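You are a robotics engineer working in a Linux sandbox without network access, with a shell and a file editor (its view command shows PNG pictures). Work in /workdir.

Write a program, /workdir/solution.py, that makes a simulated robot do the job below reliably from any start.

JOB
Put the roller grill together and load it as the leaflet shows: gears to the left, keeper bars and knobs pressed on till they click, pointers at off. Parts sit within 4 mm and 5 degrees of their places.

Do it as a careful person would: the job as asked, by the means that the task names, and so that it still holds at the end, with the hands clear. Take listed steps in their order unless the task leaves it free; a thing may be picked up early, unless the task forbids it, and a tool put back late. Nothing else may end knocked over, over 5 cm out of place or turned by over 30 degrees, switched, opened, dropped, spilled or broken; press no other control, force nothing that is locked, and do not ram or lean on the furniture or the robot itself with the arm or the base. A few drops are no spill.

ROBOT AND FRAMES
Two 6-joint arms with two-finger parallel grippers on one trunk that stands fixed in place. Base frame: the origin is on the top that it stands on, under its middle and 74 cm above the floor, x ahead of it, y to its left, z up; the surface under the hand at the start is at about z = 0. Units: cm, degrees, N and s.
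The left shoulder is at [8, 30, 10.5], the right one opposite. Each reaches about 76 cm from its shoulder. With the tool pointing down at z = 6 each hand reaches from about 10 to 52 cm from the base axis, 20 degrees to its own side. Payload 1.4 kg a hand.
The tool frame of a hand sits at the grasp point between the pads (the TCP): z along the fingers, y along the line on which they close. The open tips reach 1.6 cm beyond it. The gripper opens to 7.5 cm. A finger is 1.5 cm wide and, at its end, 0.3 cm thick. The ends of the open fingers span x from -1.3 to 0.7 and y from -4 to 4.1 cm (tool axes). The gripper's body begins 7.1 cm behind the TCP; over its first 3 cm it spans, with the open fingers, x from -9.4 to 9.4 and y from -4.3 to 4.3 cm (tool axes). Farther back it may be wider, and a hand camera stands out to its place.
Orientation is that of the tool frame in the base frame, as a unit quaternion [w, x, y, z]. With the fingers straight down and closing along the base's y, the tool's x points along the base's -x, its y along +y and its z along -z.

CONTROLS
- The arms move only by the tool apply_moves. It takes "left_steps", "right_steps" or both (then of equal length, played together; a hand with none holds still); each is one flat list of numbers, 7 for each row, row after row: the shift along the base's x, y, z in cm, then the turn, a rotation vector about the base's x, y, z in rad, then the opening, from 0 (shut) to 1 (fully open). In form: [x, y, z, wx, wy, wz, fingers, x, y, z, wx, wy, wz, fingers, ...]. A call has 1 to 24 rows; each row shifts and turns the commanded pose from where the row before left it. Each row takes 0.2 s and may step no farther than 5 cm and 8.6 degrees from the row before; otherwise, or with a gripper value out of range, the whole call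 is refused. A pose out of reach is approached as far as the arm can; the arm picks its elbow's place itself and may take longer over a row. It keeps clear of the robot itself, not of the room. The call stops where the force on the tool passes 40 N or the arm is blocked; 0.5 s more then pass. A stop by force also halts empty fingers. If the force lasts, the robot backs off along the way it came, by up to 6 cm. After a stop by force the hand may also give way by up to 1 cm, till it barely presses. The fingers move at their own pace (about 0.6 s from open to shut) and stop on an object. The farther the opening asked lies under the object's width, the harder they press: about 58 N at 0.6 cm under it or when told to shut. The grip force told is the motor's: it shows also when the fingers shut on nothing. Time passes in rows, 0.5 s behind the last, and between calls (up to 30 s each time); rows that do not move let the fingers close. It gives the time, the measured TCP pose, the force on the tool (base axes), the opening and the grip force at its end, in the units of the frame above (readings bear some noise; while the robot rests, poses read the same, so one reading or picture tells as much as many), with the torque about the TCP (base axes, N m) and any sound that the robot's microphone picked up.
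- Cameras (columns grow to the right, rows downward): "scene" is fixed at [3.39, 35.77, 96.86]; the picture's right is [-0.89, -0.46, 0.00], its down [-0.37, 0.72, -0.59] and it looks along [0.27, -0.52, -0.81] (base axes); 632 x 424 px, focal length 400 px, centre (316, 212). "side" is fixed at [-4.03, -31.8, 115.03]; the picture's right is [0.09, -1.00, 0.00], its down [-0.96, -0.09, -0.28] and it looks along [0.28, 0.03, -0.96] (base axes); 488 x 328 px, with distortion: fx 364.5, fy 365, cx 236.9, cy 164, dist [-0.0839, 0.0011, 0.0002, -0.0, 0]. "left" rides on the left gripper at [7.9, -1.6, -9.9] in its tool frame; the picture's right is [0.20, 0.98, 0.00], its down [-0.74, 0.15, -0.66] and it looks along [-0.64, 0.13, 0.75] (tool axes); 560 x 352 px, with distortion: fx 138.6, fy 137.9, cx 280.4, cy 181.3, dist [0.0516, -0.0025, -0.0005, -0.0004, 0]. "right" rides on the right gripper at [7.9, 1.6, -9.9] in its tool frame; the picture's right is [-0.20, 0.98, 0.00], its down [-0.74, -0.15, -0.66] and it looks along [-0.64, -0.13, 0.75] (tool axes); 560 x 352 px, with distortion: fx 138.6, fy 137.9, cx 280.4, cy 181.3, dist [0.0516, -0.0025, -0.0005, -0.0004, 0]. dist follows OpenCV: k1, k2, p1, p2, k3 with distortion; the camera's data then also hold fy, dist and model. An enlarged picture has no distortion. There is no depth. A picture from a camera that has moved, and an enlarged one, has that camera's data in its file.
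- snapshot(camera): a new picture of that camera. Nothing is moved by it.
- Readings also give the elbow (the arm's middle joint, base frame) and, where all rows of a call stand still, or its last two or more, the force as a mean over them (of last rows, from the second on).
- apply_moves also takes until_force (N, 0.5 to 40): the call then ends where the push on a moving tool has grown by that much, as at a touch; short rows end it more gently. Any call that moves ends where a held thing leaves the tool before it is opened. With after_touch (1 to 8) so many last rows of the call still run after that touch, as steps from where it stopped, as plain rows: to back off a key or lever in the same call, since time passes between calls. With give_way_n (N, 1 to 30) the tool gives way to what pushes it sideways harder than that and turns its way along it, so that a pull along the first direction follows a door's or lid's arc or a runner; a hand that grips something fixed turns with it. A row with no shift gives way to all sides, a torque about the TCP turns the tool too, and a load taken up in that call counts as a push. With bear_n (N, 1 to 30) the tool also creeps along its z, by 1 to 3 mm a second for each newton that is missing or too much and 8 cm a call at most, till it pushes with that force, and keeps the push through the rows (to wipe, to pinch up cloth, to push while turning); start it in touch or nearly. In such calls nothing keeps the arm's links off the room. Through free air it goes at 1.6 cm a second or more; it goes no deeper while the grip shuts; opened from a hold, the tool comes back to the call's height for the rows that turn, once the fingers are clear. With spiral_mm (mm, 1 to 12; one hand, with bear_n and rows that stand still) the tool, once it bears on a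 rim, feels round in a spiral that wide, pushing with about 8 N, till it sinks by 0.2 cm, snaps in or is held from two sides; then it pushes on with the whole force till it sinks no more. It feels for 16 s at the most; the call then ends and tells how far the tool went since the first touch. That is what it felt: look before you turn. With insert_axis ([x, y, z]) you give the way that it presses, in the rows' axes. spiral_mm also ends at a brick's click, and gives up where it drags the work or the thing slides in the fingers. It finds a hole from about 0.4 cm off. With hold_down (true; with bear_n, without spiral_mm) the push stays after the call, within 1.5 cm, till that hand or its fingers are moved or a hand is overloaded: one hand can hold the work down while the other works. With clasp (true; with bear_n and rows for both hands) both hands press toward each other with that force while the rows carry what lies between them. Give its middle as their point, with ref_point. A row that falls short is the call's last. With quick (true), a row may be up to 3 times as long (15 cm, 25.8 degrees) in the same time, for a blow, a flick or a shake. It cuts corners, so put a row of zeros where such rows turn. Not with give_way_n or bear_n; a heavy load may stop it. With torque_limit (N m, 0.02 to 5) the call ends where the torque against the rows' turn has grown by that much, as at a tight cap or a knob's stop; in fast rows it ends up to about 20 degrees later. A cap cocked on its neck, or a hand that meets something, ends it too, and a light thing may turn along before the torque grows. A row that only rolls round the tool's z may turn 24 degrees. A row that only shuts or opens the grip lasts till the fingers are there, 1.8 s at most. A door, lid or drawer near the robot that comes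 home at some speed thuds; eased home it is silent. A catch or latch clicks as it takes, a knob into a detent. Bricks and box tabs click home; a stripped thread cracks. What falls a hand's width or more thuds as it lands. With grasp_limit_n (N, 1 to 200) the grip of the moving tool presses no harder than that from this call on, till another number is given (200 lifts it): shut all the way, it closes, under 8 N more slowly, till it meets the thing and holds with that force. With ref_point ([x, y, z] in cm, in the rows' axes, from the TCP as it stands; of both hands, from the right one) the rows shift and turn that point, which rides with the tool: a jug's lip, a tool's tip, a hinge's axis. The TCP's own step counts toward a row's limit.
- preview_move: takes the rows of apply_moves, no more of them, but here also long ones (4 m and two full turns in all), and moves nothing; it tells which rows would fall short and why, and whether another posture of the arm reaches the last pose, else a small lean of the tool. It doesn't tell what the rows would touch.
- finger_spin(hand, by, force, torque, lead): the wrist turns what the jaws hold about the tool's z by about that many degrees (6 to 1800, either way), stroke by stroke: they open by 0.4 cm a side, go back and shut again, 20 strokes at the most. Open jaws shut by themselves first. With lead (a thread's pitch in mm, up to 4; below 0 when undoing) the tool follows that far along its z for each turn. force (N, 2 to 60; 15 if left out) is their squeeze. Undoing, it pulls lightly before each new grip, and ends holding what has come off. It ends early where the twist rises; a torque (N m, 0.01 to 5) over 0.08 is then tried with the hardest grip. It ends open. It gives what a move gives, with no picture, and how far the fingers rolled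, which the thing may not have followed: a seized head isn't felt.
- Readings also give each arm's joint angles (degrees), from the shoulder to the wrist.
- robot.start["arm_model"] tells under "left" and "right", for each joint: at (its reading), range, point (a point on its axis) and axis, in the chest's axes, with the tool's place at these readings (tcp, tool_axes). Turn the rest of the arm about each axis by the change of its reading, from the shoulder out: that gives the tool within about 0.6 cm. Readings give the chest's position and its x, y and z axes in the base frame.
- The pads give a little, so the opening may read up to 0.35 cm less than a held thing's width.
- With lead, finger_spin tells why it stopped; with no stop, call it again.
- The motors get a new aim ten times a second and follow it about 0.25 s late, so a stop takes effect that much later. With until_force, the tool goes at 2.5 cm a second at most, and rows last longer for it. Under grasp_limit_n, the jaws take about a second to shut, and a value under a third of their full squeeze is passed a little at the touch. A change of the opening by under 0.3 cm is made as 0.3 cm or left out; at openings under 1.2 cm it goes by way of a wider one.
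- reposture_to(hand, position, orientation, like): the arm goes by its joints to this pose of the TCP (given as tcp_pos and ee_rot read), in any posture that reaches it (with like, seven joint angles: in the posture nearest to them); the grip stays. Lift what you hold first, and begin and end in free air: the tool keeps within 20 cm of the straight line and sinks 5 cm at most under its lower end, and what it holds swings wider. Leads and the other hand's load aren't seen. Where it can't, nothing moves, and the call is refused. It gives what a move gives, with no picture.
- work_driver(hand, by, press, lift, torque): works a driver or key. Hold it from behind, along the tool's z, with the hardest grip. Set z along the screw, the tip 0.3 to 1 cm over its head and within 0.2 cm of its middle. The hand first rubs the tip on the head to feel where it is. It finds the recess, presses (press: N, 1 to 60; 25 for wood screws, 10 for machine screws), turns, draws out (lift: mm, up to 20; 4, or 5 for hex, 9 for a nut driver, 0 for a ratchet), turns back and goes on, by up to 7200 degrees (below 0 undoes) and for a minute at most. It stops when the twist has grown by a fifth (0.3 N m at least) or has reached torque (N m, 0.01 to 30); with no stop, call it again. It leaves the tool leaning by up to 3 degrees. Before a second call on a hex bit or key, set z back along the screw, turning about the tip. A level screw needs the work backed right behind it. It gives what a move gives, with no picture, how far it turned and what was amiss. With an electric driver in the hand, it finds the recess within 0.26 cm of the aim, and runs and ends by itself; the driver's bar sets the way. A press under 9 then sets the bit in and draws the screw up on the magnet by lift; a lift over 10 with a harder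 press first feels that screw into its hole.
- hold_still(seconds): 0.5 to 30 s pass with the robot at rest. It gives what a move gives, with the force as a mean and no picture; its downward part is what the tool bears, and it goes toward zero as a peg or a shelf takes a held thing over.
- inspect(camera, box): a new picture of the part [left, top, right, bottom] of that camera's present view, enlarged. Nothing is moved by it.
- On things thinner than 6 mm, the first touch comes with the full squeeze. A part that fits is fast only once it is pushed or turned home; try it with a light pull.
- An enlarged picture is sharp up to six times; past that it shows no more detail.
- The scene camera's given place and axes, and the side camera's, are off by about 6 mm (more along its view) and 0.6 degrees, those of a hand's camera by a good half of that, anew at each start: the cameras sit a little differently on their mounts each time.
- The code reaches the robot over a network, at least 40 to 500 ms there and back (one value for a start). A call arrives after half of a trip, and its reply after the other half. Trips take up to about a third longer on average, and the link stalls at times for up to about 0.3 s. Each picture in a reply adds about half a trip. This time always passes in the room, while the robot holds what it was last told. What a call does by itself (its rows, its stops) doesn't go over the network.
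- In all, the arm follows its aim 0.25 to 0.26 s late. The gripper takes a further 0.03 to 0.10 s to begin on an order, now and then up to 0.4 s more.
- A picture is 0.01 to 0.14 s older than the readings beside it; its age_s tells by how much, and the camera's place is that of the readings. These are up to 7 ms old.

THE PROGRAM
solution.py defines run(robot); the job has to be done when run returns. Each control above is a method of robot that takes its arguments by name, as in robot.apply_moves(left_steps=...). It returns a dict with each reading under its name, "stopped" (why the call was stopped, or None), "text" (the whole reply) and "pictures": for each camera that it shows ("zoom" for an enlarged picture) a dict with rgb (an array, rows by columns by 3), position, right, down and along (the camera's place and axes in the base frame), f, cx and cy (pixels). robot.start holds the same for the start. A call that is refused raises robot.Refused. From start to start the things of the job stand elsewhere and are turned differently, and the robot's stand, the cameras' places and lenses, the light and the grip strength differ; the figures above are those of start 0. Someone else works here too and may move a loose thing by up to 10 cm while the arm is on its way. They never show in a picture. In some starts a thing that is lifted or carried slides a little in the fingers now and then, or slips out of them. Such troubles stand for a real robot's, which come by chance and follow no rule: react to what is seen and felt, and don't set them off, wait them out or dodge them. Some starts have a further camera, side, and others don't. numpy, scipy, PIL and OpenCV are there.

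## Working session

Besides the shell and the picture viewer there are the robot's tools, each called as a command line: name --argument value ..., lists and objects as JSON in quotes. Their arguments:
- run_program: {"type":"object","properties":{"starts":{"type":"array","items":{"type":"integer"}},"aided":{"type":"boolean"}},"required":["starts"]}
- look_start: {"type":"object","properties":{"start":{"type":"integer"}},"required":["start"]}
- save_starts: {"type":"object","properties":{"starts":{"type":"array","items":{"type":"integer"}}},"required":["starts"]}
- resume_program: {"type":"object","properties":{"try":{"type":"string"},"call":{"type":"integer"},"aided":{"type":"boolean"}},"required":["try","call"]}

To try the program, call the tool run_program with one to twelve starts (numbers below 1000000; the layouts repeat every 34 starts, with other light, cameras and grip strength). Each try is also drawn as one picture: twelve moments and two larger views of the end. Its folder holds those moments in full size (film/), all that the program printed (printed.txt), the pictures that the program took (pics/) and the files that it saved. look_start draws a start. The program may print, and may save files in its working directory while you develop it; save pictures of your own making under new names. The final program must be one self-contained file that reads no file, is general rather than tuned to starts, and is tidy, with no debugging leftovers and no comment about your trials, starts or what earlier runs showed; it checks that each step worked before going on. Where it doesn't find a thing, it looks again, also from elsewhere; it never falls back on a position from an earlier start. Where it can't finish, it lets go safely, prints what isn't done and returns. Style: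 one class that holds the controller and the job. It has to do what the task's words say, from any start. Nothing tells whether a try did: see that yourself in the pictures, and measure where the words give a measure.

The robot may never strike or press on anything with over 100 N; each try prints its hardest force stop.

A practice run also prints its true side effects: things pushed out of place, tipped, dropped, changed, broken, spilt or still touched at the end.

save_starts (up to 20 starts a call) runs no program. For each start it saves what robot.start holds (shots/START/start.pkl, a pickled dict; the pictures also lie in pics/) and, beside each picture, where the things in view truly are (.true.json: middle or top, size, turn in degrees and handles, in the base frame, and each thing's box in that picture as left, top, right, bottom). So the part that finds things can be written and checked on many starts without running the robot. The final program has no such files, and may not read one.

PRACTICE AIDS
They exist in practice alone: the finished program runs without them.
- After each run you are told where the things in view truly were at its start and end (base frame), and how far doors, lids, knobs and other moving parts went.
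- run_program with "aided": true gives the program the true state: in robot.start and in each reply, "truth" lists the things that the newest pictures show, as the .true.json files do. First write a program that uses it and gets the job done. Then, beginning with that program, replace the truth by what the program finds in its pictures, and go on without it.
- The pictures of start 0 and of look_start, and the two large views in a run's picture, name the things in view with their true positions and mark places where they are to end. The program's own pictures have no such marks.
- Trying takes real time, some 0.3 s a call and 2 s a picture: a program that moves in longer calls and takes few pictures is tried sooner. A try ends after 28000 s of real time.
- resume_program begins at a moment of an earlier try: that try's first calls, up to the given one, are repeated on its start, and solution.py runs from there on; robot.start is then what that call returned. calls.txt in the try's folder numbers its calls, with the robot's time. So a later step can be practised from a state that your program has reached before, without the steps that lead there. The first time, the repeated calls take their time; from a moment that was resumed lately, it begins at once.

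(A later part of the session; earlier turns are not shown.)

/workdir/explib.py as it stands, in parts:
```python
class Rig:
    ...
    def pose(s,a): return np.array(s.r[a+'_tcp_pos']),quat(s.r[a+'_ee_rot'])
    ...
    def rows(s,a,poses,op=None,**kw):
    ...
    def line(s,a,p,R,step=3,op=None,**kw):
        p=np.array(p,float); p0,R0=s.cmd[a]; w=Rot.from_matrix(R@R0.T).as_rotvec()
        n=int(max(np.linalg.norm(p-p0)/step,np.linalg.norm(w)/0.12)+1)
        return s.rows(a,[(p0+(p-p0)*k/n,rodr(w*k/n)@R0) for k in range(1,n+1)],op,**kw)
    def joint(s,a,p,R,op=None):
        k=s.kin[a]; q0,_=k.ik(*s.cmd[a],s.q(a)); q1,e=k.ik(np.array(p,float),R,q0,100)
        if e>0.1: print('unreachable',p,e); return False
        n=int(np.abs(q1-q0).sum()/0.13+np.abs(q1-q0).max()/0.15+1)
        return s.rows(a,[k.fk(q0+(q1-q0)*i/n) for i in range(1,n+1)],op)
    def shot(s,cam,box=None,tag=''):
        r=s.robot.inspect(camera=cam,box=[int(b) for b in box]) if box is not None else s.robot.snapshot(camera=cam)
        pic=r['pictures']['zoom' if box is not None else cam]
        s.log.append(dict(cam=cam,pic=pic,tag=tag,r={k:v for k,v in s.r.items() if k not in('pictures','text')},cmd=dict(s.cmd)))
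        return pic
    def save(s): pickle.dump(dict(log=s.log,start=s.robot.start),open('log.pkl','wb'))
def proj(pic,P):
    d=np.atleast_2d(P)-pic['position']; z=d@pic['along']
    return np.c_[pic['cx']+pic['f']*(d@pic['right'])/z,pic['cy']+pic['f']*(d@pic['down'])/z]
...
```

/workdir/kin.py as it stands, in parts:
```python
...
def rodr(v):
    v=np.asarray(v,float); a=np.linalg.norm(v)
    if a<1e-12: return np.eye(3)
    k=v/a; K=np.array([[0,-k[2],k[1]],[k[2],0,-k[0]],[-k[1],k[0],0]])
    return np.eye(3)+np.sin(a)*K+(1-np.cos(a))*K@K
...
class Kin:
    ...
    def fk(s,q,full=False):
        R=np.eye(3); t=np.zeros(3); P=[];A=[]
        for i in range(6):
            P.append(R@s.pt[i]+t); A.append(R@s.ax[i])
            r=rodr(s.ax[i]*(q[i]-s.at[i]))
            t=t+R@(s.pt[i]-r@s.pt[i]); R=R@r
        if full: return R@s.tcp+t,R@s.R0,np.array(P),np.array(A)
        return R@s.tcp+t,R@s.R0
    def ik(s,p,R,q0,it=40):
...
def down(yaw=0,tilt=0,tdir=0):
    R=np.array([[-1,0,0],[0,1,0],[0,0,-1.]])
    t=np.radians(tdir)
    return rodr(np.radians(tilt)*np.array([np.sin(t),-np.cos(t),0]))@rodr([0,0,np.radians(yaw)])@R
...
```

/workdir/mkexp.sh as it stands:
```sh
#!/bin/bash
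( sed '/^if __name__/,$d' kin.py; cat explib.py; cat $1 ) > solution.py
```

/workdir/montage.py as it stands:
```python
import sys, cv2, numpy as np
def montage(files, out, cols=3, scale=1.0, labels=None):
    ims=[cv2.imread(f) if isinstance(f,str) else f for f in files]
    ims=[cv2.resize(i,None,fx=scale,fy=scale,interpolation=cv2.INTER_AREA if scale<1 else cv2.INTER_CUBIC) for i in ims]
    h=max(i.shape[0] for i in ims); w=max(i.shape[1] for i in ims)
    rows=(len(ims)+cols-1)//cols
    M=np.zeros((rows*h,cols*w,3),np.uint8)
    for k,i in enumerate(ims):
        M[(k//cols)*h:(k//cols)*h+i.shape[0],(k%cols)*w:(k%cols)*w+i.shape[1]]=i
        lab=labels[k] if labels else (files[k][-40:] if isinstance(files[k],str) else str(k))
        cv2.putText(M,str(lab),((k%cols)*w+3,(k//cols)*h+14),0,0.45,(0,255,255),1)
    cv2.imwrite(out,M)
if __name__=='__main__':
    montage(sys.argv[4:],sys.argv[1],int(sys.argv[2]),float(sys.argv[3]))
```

View /workdir/m.png

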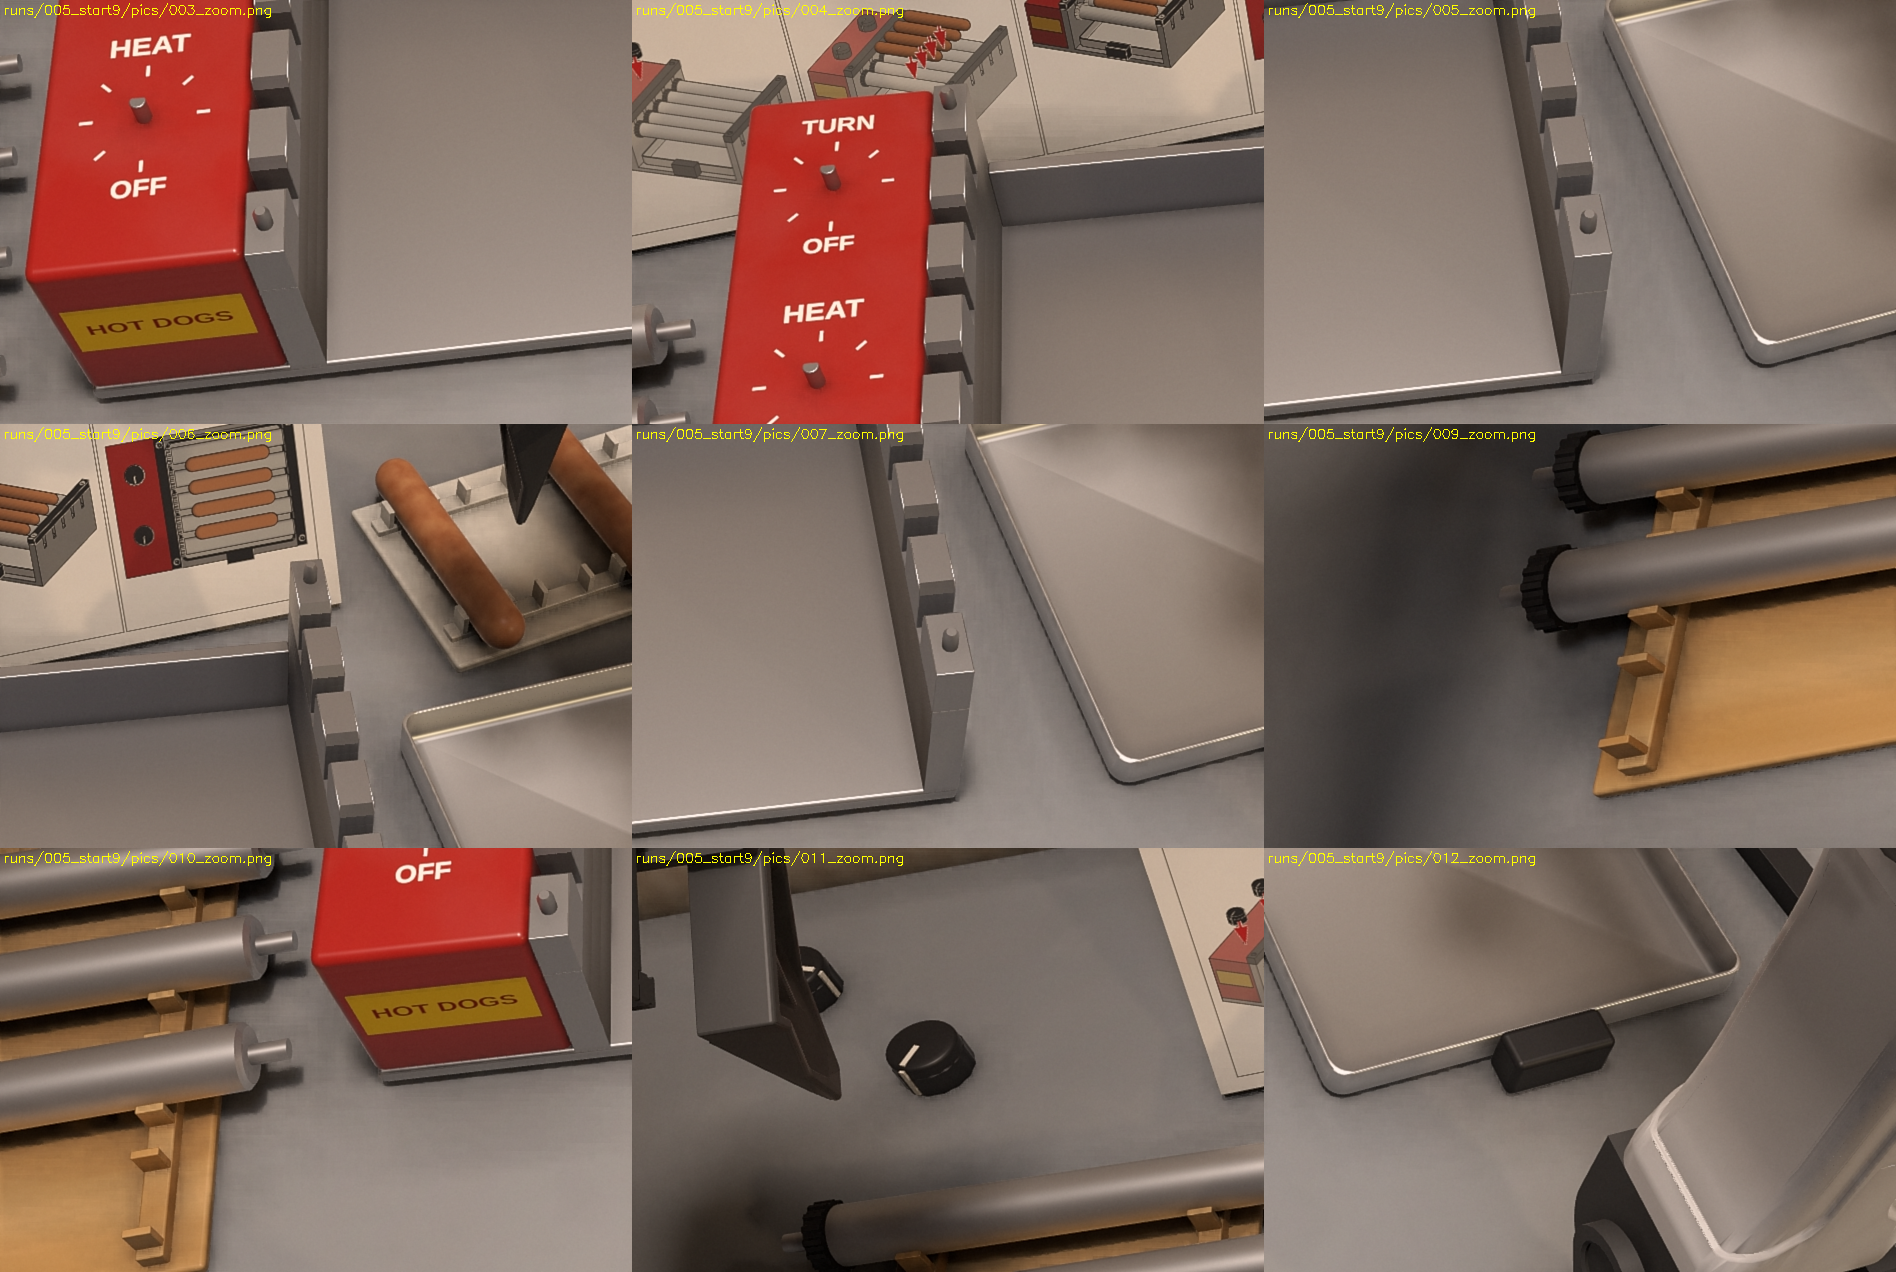

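View /workdir/m2.png

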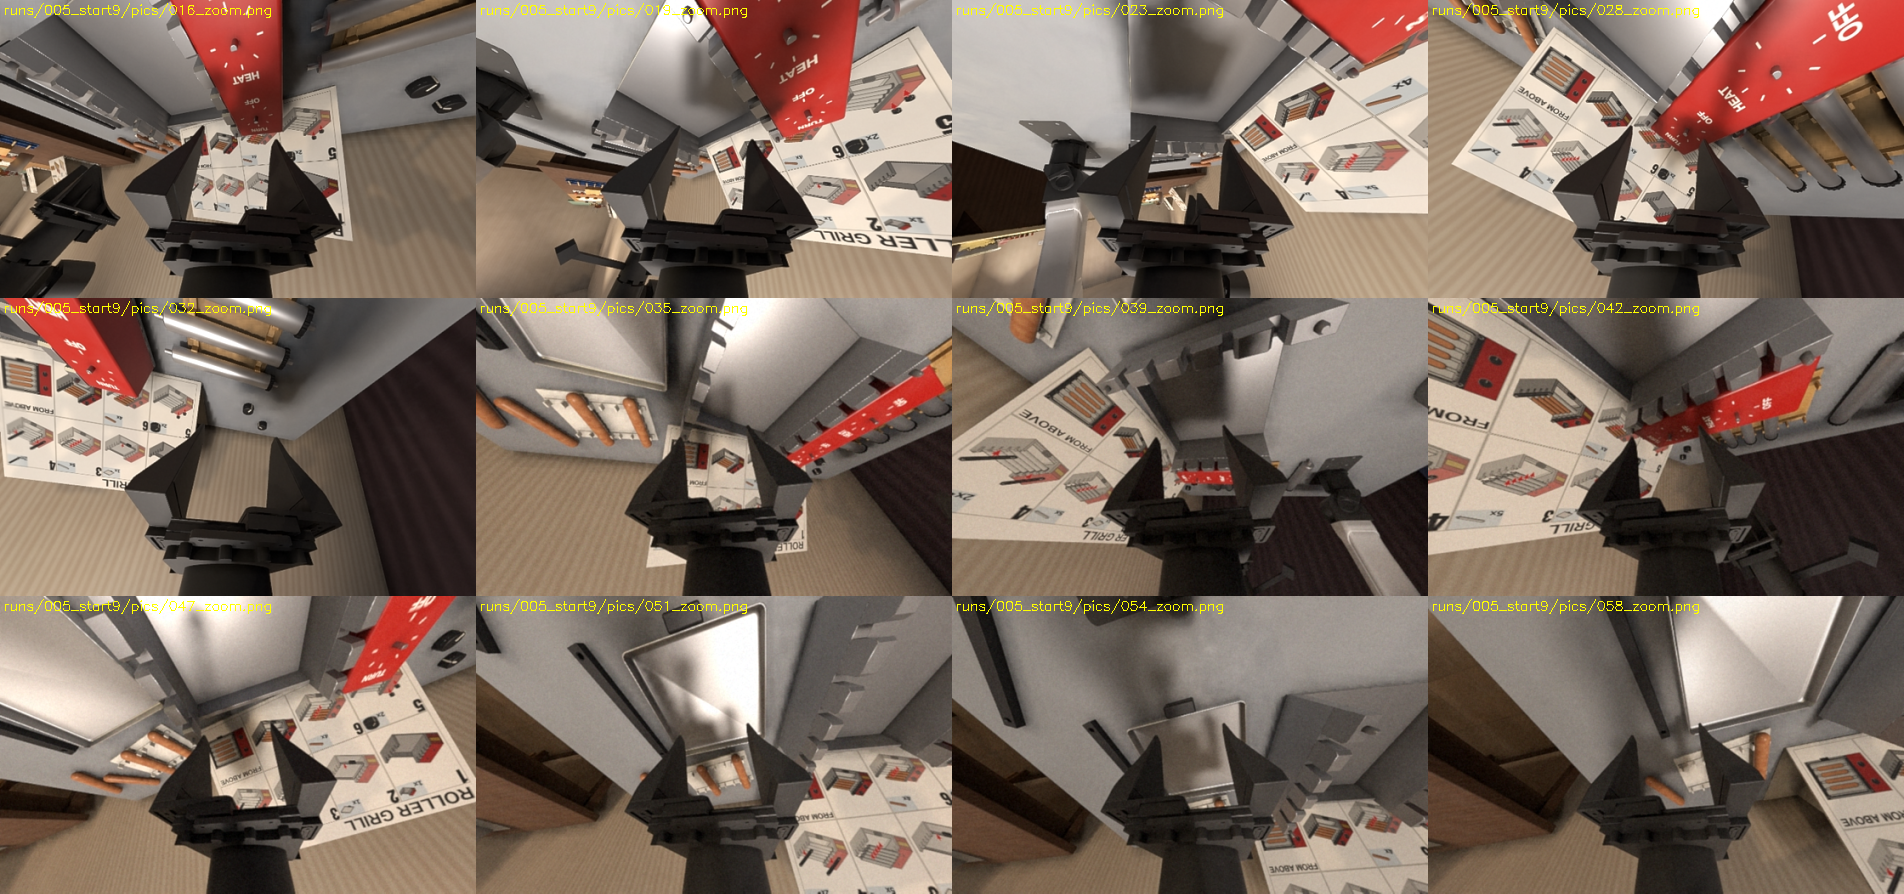

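```bash
cd /workdir
cat > e2.py <<'EOF'
def run(robot):
    g=Rig(robot)
    T=[t for t in (robot.start['truth'] if isinstance(robot.start['truth'],list) else robot.start['truth']['things'])]
    G=[t for t in T if t['name']=='roller grill'][0]
    print(G)
    c=np.array(G['centre'])*[1,1,0]; Rg=rodr([0,0,np.radians(G['yaw'])])
    for a,sg in (('left',1),('right',-1)):
        p,_=g.pose(a)
        az=np.degrees(np.arctan2(p[1]-30*sg,p[0]-6))
        g.line(a,p+[0,0,7],down(0,20,az))
        g.joint(a,[6+22*np.cos(1.0),sg*(30+22*np.sin(1.0)),22],down(57*sg,25,57*sg))
    for cam in ('scene','side'):
        if cam not in robot.start['pictures']: continue
        S=robot.start['pictures'][cam]
        def zs(P,rad):
            u,v=proj(S,np.array(P,float))[0]; h=rad*S['f']/np.linalg.norm(S['position']-P)
            H,W=S['rgb'].shape[:2]
            try: g.shot(cam,[max(0,u-h*1.49),max(0,v-h),min(W,u+h*1.49),min(H,v+h)],'grill')
            except robot.Refused as e: print(e)
        zs(c+[0,0,5],17)
        for x in (-9,10):
            for y in (-5,5): zs(c+Rg@[x,y,7],7)
        for t in T:
            if t['name'] in('drip pan','keeper bar','dial knob') or (t['name']=='steel roller' and t['centre'][2]<2): zs(np.array(t['centre']),max(t['size'])*0.55); g.log[-1]['tag']=t['name']
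        H,W=S['rgb'].shape[:2]
        for i in range(2):
            for j in range(2): g.shot(cam,[i*W/2,j*H/2,(i+1)*W/2,(j+1)*H/2],'survey')
    rng=np.random.default_rng(1)
    for a,sg in (('left',1),('right',-1)):
        k=g.kin[a]; n=0
        home=g.cmd[a]
        g.joint(a,[28,30*sg,22],down(0,25,0))
        for it in range(5000):
            p=c+Rg@[rng.uniform(-22,16),rng.uniform(-16,4),rng.uniform(16,24)]
            if p[0]>c[0]+4: continue
            az=np.degrees(np.arctan2(p[1]-30*sg,p[0]-6))
            R=down(az+rng.uniform(-105,105),rng.uniform(0,35),az+rng.uniform(-50,50))
            cp=p+R@[7.9,-1.6*sg,-9.9]; al=R@[-0.64,0.13*sg,0.75]; dn=R@[-0.74,0.15*sg,-0.66]; rt=np.cross(dn,al)
            d=np.array([c+Rg@v for v in ([-11,-7,10],[-11,7,10],[14,0,10])])-cp
            z=d@al
            if z.min()<3 or np.abs(d@rt/z).max()>1.6 or (d@dn/z).max()>0.5 or (d@dn/z).min()<-1.05 or cp[2]<18: continue
            if ((np.abs(d@rt/z)<0.7)&(d@dn/z>-0.1))[:2].any(): continue
            q,e=k.ik(p,R,g.q(a),60)
            if e>0.05 or (np.abs(q-k.rng[:,0])<0.05).any() or (np.abs(q-k.rng[:,1])<0.05).any(): continue
            q0=g.q(a)
            if min(k.fk(q0+(q-q0)*u)[0][2] for u in np.linspace(0,1,12))<14.5: continue
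            if not g.joint(a,p,R): continue
            g.rows(a,[g.cmd[a]]*2)
            g.shot(a,[0,0,560,352],'cal')
            n+=1
            if n>=20: break
        print(a,n,it)
        g.joint(a,[28,30*sg,22],down(0,25,0)); g.joint(a,*home)
    g.save()
EOF
./mkexp.sh e2.py
```

```text
(no output)
```

run_program --starts '[1,3,5,6,7,9]' --aided true

```text
start 1: the program ran to its end; ended at 324 s after 177 calls; force stops 0; side effects: none; picture: runs/006_start1/film.png
truly, at the start (base frame, cm): roller grill middle [34.4, 1.0, 5.6], turned -96.0 degrees; drip pan middle [33.0, -26.1, 1.2], turned -87.0 degrees; steel roller middle [22.0, 38.0, 1.4], turned 76.0 degrees; steel roller middle [31.1, 32.4, 2.7], turned -88.0 degrees; steel roller middle [35.9, 32.6, 2.7], turned -88.0 degrees; steel roller middle [40.7, 32.8, 2.7], turned -88.0 degrees; steel roller middle [45.5, 33.0, 2.7], turned -88.0 degrees; bratwurst middle [53.9, -22.4, 2.1], turned -5.0 degrees; bratwurst middle [53.5, -26.8, 2.1], turned -5.0 degrees; bratwurst middle [54.3, -46.6, 1.1], turned 179.0 degrees; bratwurst middle [27.0, -51.9, 1.1], turned -22.0 degrees; keeper bar middle [33.6, -39.9, 0.7], turned -93.0 degrees; dial knob middle [55.8, 35.0, 1.0], turned -147.0 degrees; keeper bar middle [32.5, -44.4, 0.7], turned -90.0 degrees; dial knob middle [63.5, 35.8, 1.0], turned 92.0 degrees; roller rest middle [35.9, 32.6, 1.4], turned -88.0 degrees
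truly, at the end (base frame, cm): roller grill middle [34.4, 1.0, 5.6], turned -96.0 degrees; drip pan middle [33.0, -26.1, 1.2], turned -87.0 degrees; steel roller middle [22.0, 38.0, 1.4], turned 76.0 degrees; steel roller middle [31.1, 32.4, 2.7], turned -88.0 degrees; steel roller middle [35.9, 32.6, 2.7], turned -88.0 degrees; steel roller middle [40.7, 32.8, 2.7], turned -88.0 degrees; steel roller middle [45.5, 33.0, 2.7], turned -88.0 degrees; bratwurst middle [53.9, -22.4, 2.1], turned -5.0 degrees; bratwurst middle [53.5, -26.8, 2.1], turned -5.0 degrees; bratwurst middle [54.3, -46.6, 1.1], turned 179.0 degrees; bratwurst middle [27.0, -51.9, 1.1], turned -22.0 degrees; keeper bar middle [33.6, -39.9, 0.7], turned -93.0 degrees; dial knob middle [55.8, 35.0, 1.0], turned -147.0 degrees; keeper bar middle [32.5, -44.4, 0.7], turned -90.0 degrees; dial knob middle [63.5, 35.8, 1.0], turned 92.0 degrees; roller rest middle [35.9, 32.6, 1.4], turned -88.0 degrees
{'name': 'roller grill', 'centre': [34.4, 1.0, 5.6], 'size': [29.6, 21.0, 11.1], 'yaw': -96.0, 'tilt': 0, 'foot_top_z': [0.0, 11.1]}
left 20 193
right 20 396

start 3: the program ran to its end; ended at 276 s after 172 calls; force stops 0; side effects: none; picture: runs/006_start3/film.png
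truly, at the start (base frame, cm): roller grill middle [35.7, -18.5, 5.6], turned -91.0 degrees; drip pan middle [18.7, -46.8, 1.2], turned -90.0 degrees; steel roller middle [17.0, 5.0, 1.4], turned 100.0 degrees; steel roller middle [31.2, 13.4, 2.7], turned -81.0 degrees; steel roller middle [36.0, 14.2, 2.7], turned -81.0 degrees; steel roller middle [40.7, 14.9, 2.7], turned -81.0 degrees; steel roller middle [45.5, 15.7, 2.7], turned -81.0 degrees; bratwurst middle [61.9, -42.3, 1.6], turned -179.0 degrees; bratwurst middle [55.0, -67.4, 1.1], turned -41.0 degrees; bratwurst middle [51.5, -51.0, 2.1], turned -3.0 degrees; bratwurst middle [51.3, -55.4, 2.1], turned -3.0 degrees; keeper bar middle [32.3, -62.8, 0.7], turned -92.0 degrees; dial knob middle [55.4, 10.3, 1.0], turned -98.0 degrees; keeper bar middle [29.8, -71.9, 0.7], turned -119.0 degrees; dial knob middle [64.7, 13.9, 1.0], turned -76.0 degrees; roller rest middle [36.0, 14.2, 1.4], turned -81.0 degrees
truly, at the end (base frame, cm): roller grill middle [35.7, -18.5, 5.6], turned -91.0 degrees; drip pan middle [18.7, -46.8, 1.2], turned -90.0 degrees; steel roller middle [17.0, 5.0, 1.4], turned 100.0 degrees; steel roller middle [31.2, 13.4, 2.7], turned -81.0 degrees; steel roller middle [36.0, 14.2, 2.7], turned -81.0 degrees; steel roller middle [40.7, 14.9, 2.7], turned -81.0 degrees; steel roller middle [45.5, 15.7, 2.7], turned -81.0 degrees; bratwurst middle [61.9, -42.3, 1.6], turned -179.0 degrees; bratwurst middle [55.0, -67.4, 1.1], turned -41.0 degrees; bratwurst middle [51.5, -51.0, 2.1], turned -3.0 degrees; bratwurst middle [51.3, -55.4, 2.1], turned -3.0 degrees; keeper bar middle [32.3, -62.8, 0.7], turned -92.0 degrees; dial knob middle [55.4, 10.3, 1.0], turned -98.0 degrees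; keeper bar middle [29.8, -71.9, 0.7], turned -119.0 degrees; dial knob middle [64.7, 13.9, 1.0], turned -76.0 degrees; sausage board middle [51.6, -48.8, 1.1], turned -3.0 degrees
{'name': 'roller grill', 'centre': [35.7, -18.5, 5.6], 'size': [29.6, 21.0, 11.1], 'yaw': -91.0, 'tilt': 0, 'foot_top_z': [0.0, 11.1]}
left 20 321
right 20 361

start 5: the program ran to its end; ended at 277 s after 172 calls; force stops 0; side effects: none; picture: runs/006_start5/film.png
truly, at the start (base frame, cm): roller grill middle [39.2, -9.4, 5.6], turned -92.0 degrees; drip pan middle [29.0, -37.4, 1.2], turned -97.0 degrees; steel roller middle [13.3, 15.1, 1.4], turned 101.0 degrees; steel roller middle [29.2, 20.3, 2.7], turned -73.0 degrees; steel roller middle [33.8, 21.6, 2.7], turned -73.0 degrees; steel roller middle [38.4, 23.0, 2.7], turned -73.0 degrees; steel roller middle [43.0, 24.4, 2.7], turned -73.0 degrees; bratwurst middle [51.9, -32.1, 2.1], turned 1.0 degrees; bratwurst middle [52.0, -36.5, 2.1], turned 1.0 degrees; bratwurst middle [52.1, -40.9, 2.1], turned 1.0 degrees; bratwurst middle [65.5, -48.1, 1.1], turned -56.0 degrees; keeper bar middle [32.3, -51.5, 0.7], turned -91.0 degrees; dial knob middle [56.3, 20.0, 1.0], turned -71.0 degrees; keeper bar middle [21.3, -59.4, 0.7], turned 66.0 degrees; dial knob middle [62.3, 29.8, 1.0], turned 73.0 degrees; roller rest middle [33.8, 21.6, 1.4], turned -73.0 degrees
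truly, at the end (base frame, cm): roller grill middle [39.2, -9.4, 5.6], turned -92.0 degrees; drip pan middle [29.0, -37.4, 1.2], turned -97.0 degrees; steel roller middle [13.3, 15.1, 1.4], turned 101.0 degrees; steel roller middle [29.2, 20.3, 2.7], turned -73.0 degrees; steel roller middle [33.8, 21.6, 2.7], turned -73.0 degrees; steel roller middle [38.4, 23.0, 2.7], turned -73.0 degrees; steel roller middle [43.0, 24.4, 2.7], turned -73.0 degrees; bratwurst middle [51.9, -32.1, 2.1], turned 1.0 degrees; bratwurst middle [52.0, -36.5, 2.1], turned 1.0 degrees; bratwurst middle [52.1, -40.9, 2.1], turned 1.0 degrees; bratwurst middle [65.5, -48.1, 1.1], turned -56.0 degrees; keeper bar middle [32.3, -51.5, 0.7], turned -91.0 degrees; dial knob middle [56.3, 20.0, 1.0], turned -71.0 degrees; keeper bar middle [21.3, -59.4, 0.7], turned 66.0 degrees; dial knob middle [62.3, 29.8, 1.0], turned 73.0 degrees; roller rest middle [33.8, 21.6, 1.4], turned -73.0 degrees
{'name': 'roller grill', 'centre': [39.2, -9.4, 5.6], 'size': [29.6, 21.0, 11.1], 'yaw': -92.0, 'tilt': 0, 'foot_top_z': [0.0, 11.1]}
left 20 270
right 20 369

start 6: the program ran to its end; ended at 370 s after 172 calls; force stops 0; side effects: none; picture: runs/006_start6/film.png
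truly, at the start (base frame, cm): roller grill middle [39.6, -10.5, 5.6], turned -89.0 degrees; drip pan middle [31.6, -36.8, 1.2], turned -90.0 degrees; steel roller middle [8.0, 11.9, 1.4], turned 171.0 degrees; steel roller middle [23.1, 19.1, 2.7], turned -93.0 degrees; steel roller middle [27.9, 18.9, 2.7], turned -93.0 degrees; steel roller middle [32.7, 18.7, 2.7], turned -93.0 degrees; steel roller middle [37.5, 18.4, 2.7], turned -93.0 degrees; bratwurst middle [50.9, -33.2, 2.1], turned 10.0 degrees; bratwurst middle [51.7, -37.5, 2.1], turned 10.0 degrees; bratwurst middle [65.9, -46.8, 1.1], turned -60.0 degrees; bratwurst middle [45.0, -59.4, 1.1], turned 121.0 degrees; keeper bar middle [32.5, -49.8, 0.7], turned -90.0 degrees; dial knob middle [51.1, 18.4, 1.0], turned -73.0 degrees; keeper bar middle [26.9, -57.6, 0.7], turned -85.0 degrees; dial knob middle [56.6, 24.6, 1.0], turned -56.0 degrees; roller rest middle [27.9, 18.9, 1.4], turned -93.0 degrees
truly, at the end (base frame, cm): roller grill middle [34.3, -8.4, 5.6], turned -86.0 degrees; drip pan middle [31.6, -36.8, 1.2], turned -90.0 degrees; steel roller middle [8.0, 11.9, 1.4], turned 171.0 degrees; steel roller middle [23.1, 19.1, 2.7], turned -93.0 degrees; steel roller middle [27.9, 18.9, 2.7], turned -93.0 degrees; steel roller middle [32.7, 18.7, 2.7], turned -93.0 degrees; steel roller middle [37.5, 18.4, 2.7], turned -93.0 degrees; bratwurst middle [50.9, -33.2, 2.1], turned 10.0 degrees; bratwurst middle [51.7, -37.5, 2.1], turned 10.0 degrees; bratwurst middle [65.9, -46.8, 1.1], turned -60.0 degrees; bratwurst middle [45.0, -59.4, 1.1], turned 121.0 degrees; keeper bar middle [32.5, -49.8, 0.7], turned -90.0 degrees; dial knob middle [51.1, 18.4, 1.0], turned -73.0 degrees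; keeper bar middle [26.9, -57.6, 0.7], turned -85.0 degrees; dial knob middle [56.6, 24.6, 1.0], turned -56.0 degrees; roller rest middle [27.9, 18.9, 1.4], turned -93.0 degrees
{'name': 'roller grill', 'centre': [39.6, -10.5, 5.6], 'size': [29.6, 21.0, 11.1], 'yaw': -89.0, 'tilt': 0, 'foot_top_z': [0.0, 11.1]}
left 20 236
right 20 398

start 7: the program ran to its end; ended at 357 s after 174 calls; force stops 0; side effects: none; picture: runs/006_start7/film.png
truly, at the start (base frame, cm): roller grill middle [35.2, 2.3, 5.6], turned -91.0 degrees; drip pan middle [25.2, -26.8, 1.2], turned -90.0 degrees; steel roller middle [19.0, 37.1, 2.7], turned -114.0 degrees; steel roller middle [23.4, 35.2, 2.7], turned -114.0 degrees; steel roller middle [27.8, 33.3, 2.7], turned -114.0 degrees; steel roller middle [32.2, 31.3, 2.7], turned -114.0 degrees; steel roller middle [36.6, 29.4, 2.7], turned -114.0 degrees; bratwurst middle [46.6, -25.3, 2.1], turned -3.0 degrees; bratwurst middle [51.1, -43.5, 1.4], turned -31.0 degrees; bratwurst middle [46.1, -34.1, 2.1], turned -3.0 degrees; bratwurst middle [59.7, -28.6, 1.1], turned -93.0 degrees; keeper bar middle [27.5, -39.8, 0.7], turned -90.0 degrees; dial knob middle [54.5, 31.4, 1.0], turned -99.0 degrees; keeper bar middle [28.7, -51.1, 0.7], turned 142.0 degrees; dial knob middle [60.4, 39.9, 1.0], turned 69.0 degrees; sausage board middle [46.2, -31.9, 1.1], turned -3.0 degrees
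truly, at the end (base frame, cm): roller grill middle [27.9, 2.0, 5.6], turned -81.0 degrees; drip pan middle [25.2, -26.8, 1.2], turned -90.0 degrees; steel roller middle [19.0, 37.1, 2.7], turned -114.0 degrees; steel roller middle [23.4, 35.2, 2.7], turned -114.0 degrees; steel roller middle [27.8, 33.3, 2.7], turned -114.0 degrees; steel roller middle [32.2, 31.3, 2.7], turned -114.0 degrees; steel roller middle [36.6, 29.4, 2.7], turned -114.0 degrees; bratwurst middle [46.6, -25.3, 2.1], turned -3.0 degrees; bratwurst middle [51.1, -43.5, 1.4], turned -31.0 degrees; bratwurst middle [46.1, -34.1, 2.1], turned -3.0 degrees; bratwurst middle [59.7, -28.6, 1.1], turned -93.0 degrees; keeper bar middle [27.5, -39.8, 0.7], turned -90.0 degrees; dial knob middle [54.5, 31.4, 1.0], turned -99.0 degrees; keeper bar middle [28.7, -51.1, 0.7], turned 142.0 degrees; dial knob middle [60.4, 39.9, 1.0], turned 69.0 degrees; roller rest middle [27.8, 33.3, 1.4], turned -114.0 degrees
{'name': 'roller grill', 'centre': [35.2, 2.3, 5.6], 'size': [29.6, 21.0, 11.1], 'yaw': -91.0, 'tilt': 0, 'foot_top_z': [0.0, 11.1]}
left 20 211
right 20 319

start 9: the program ran to its end; ended at 348 s after 177 calls; force stops 0; side effects: none; picture: runs/006_start9/film.png
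truly, at the start (base frame, cm): roller grill middle [34.6, -3.8, 5.6], turned -98.0 degrees; drip pan middle [29.7, -32.3, 1.2], turned -89.0 degrees; steel roller middle [15.0, 29.6, 1.4], turned -98.0 degrees; steel roller middle [28.2, 25.9, 2.7], turned -94.0 degrees; steel roller middle [33.0, 25.5, 2.7], turned -94.0 degrees; steel roller middle [37.8, 25.2, 2.7], turned -94.0 degrees; steel roller middle [42.5, 24.8, 2.7], turned -94.0 degrees; bratwurst middle [49.4, -28.7, 2.1], turned 9.0 degrees; bratwurst middle [50.6, -55.3, 1.1], turned 165.0 degrees; bratwurst middle [50.7, -37.4, 2.1], turned 9.0 degrees; bratwurst middle [54.9, -48.4, 1.1], turned -153.0 degrees; keeper bar middle [29.5, -46.2, 0.7], turned -84.0 degrees; dial knob middle [54.1, 31.8, 1.0], turned -117.0 degrees; keeper bar middle [8.5, -52.6, 0.7], turned 54.0 degrees; dial knob middle [60.7, 38.3, 1.0], turned -22.0 degrees; roller rest middle [33.0, 25.5, 1.4], turned -94.0 degrees
truly, at the end (base frame, cm): roller grill middle [34.6, -3.8, 5.6], turned -98.0 degrees; drip pan middle [29.7, -32.3, 1.2], turned -89.0 degrees; steel roller middle [15.0, 29.6, 1.4], turned -98.0 degrees; steel roller middle [28.2, 25.9, 2.7], turned -94.0 degrees; steel roller middle [33.0, 25.5, 2.7], turned -94.0 degrees; steel roller middle [37.8, 25.2, 2.7], turned -94.0 degrees; steel roller middle [42.5, 24.8, 2.7], turned -94.0 degrees; bratwurst middle [49.4, -28.7, 2.1], turned 9.0 degrees; bratwurst middle [50.6, -55.3, 1.1], turned 165.0 degrees; bratwurst middle [50.7, -37.4, 2.1], turned 9.0 degrees; bratwurst middle [54.9, -48.4, 1.1], turned -153.0 degrees; keeper bar middle [29.5, -46.2, 0.7], turned -84.0 degrees; dial knob middle [54.1, 31.8, 1.0], turned -117.0 degrees;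 keeper bar middle [8.5, -52.6, 0.7], turned 54.0 degrees; dial knob middle [60.7, 38.3, 1.0], turned -22.0 degrees; roller rest middle [33.0, 25.5, 1.4], turned -94.0 degrees
{'name': 'roller grill', 'centre': [34.6, -3.8, 5.6], 'size': [29.6, 21.0, 11.1], 'yaw': -98.0, 'tilt': 0, 'foot_top_z': [0.0, 11.1]}
left 20 195
right 20 438
```

```bash
cd /workdir; ls runs
```

```text
003_start9
004_start9
005_start9
006_start1
006_start3
006_start5
006_start6
006_start7
006_start9
```

```bash
cd /workdir
cat > lg.py <<'EOF'
import pickle, numpy as np, cv2
from montage import montage
def load(d): return pickle.load(open(f'/workdir/runs/{d}/log.pkl','rb'))
def bgr(p): return np.ascontiguousarray(p['rgb'][:,:,::-1])
EOF
python3 - <<'EOF'
from lg import *
ims=[];lab=[]
for s,idx in ((3,[0,2,4]),(5,[0,3,4]),(7,[0,3,4])):
    L=load(f'006_start{s}')['log']
    for i in idx: ims.append(bgr(L[i]['pic'])); lab.append(f'{s}/{i}')
montage(ims,'m.png',3,1,lab)
EOF
```

```text
(no output)
```

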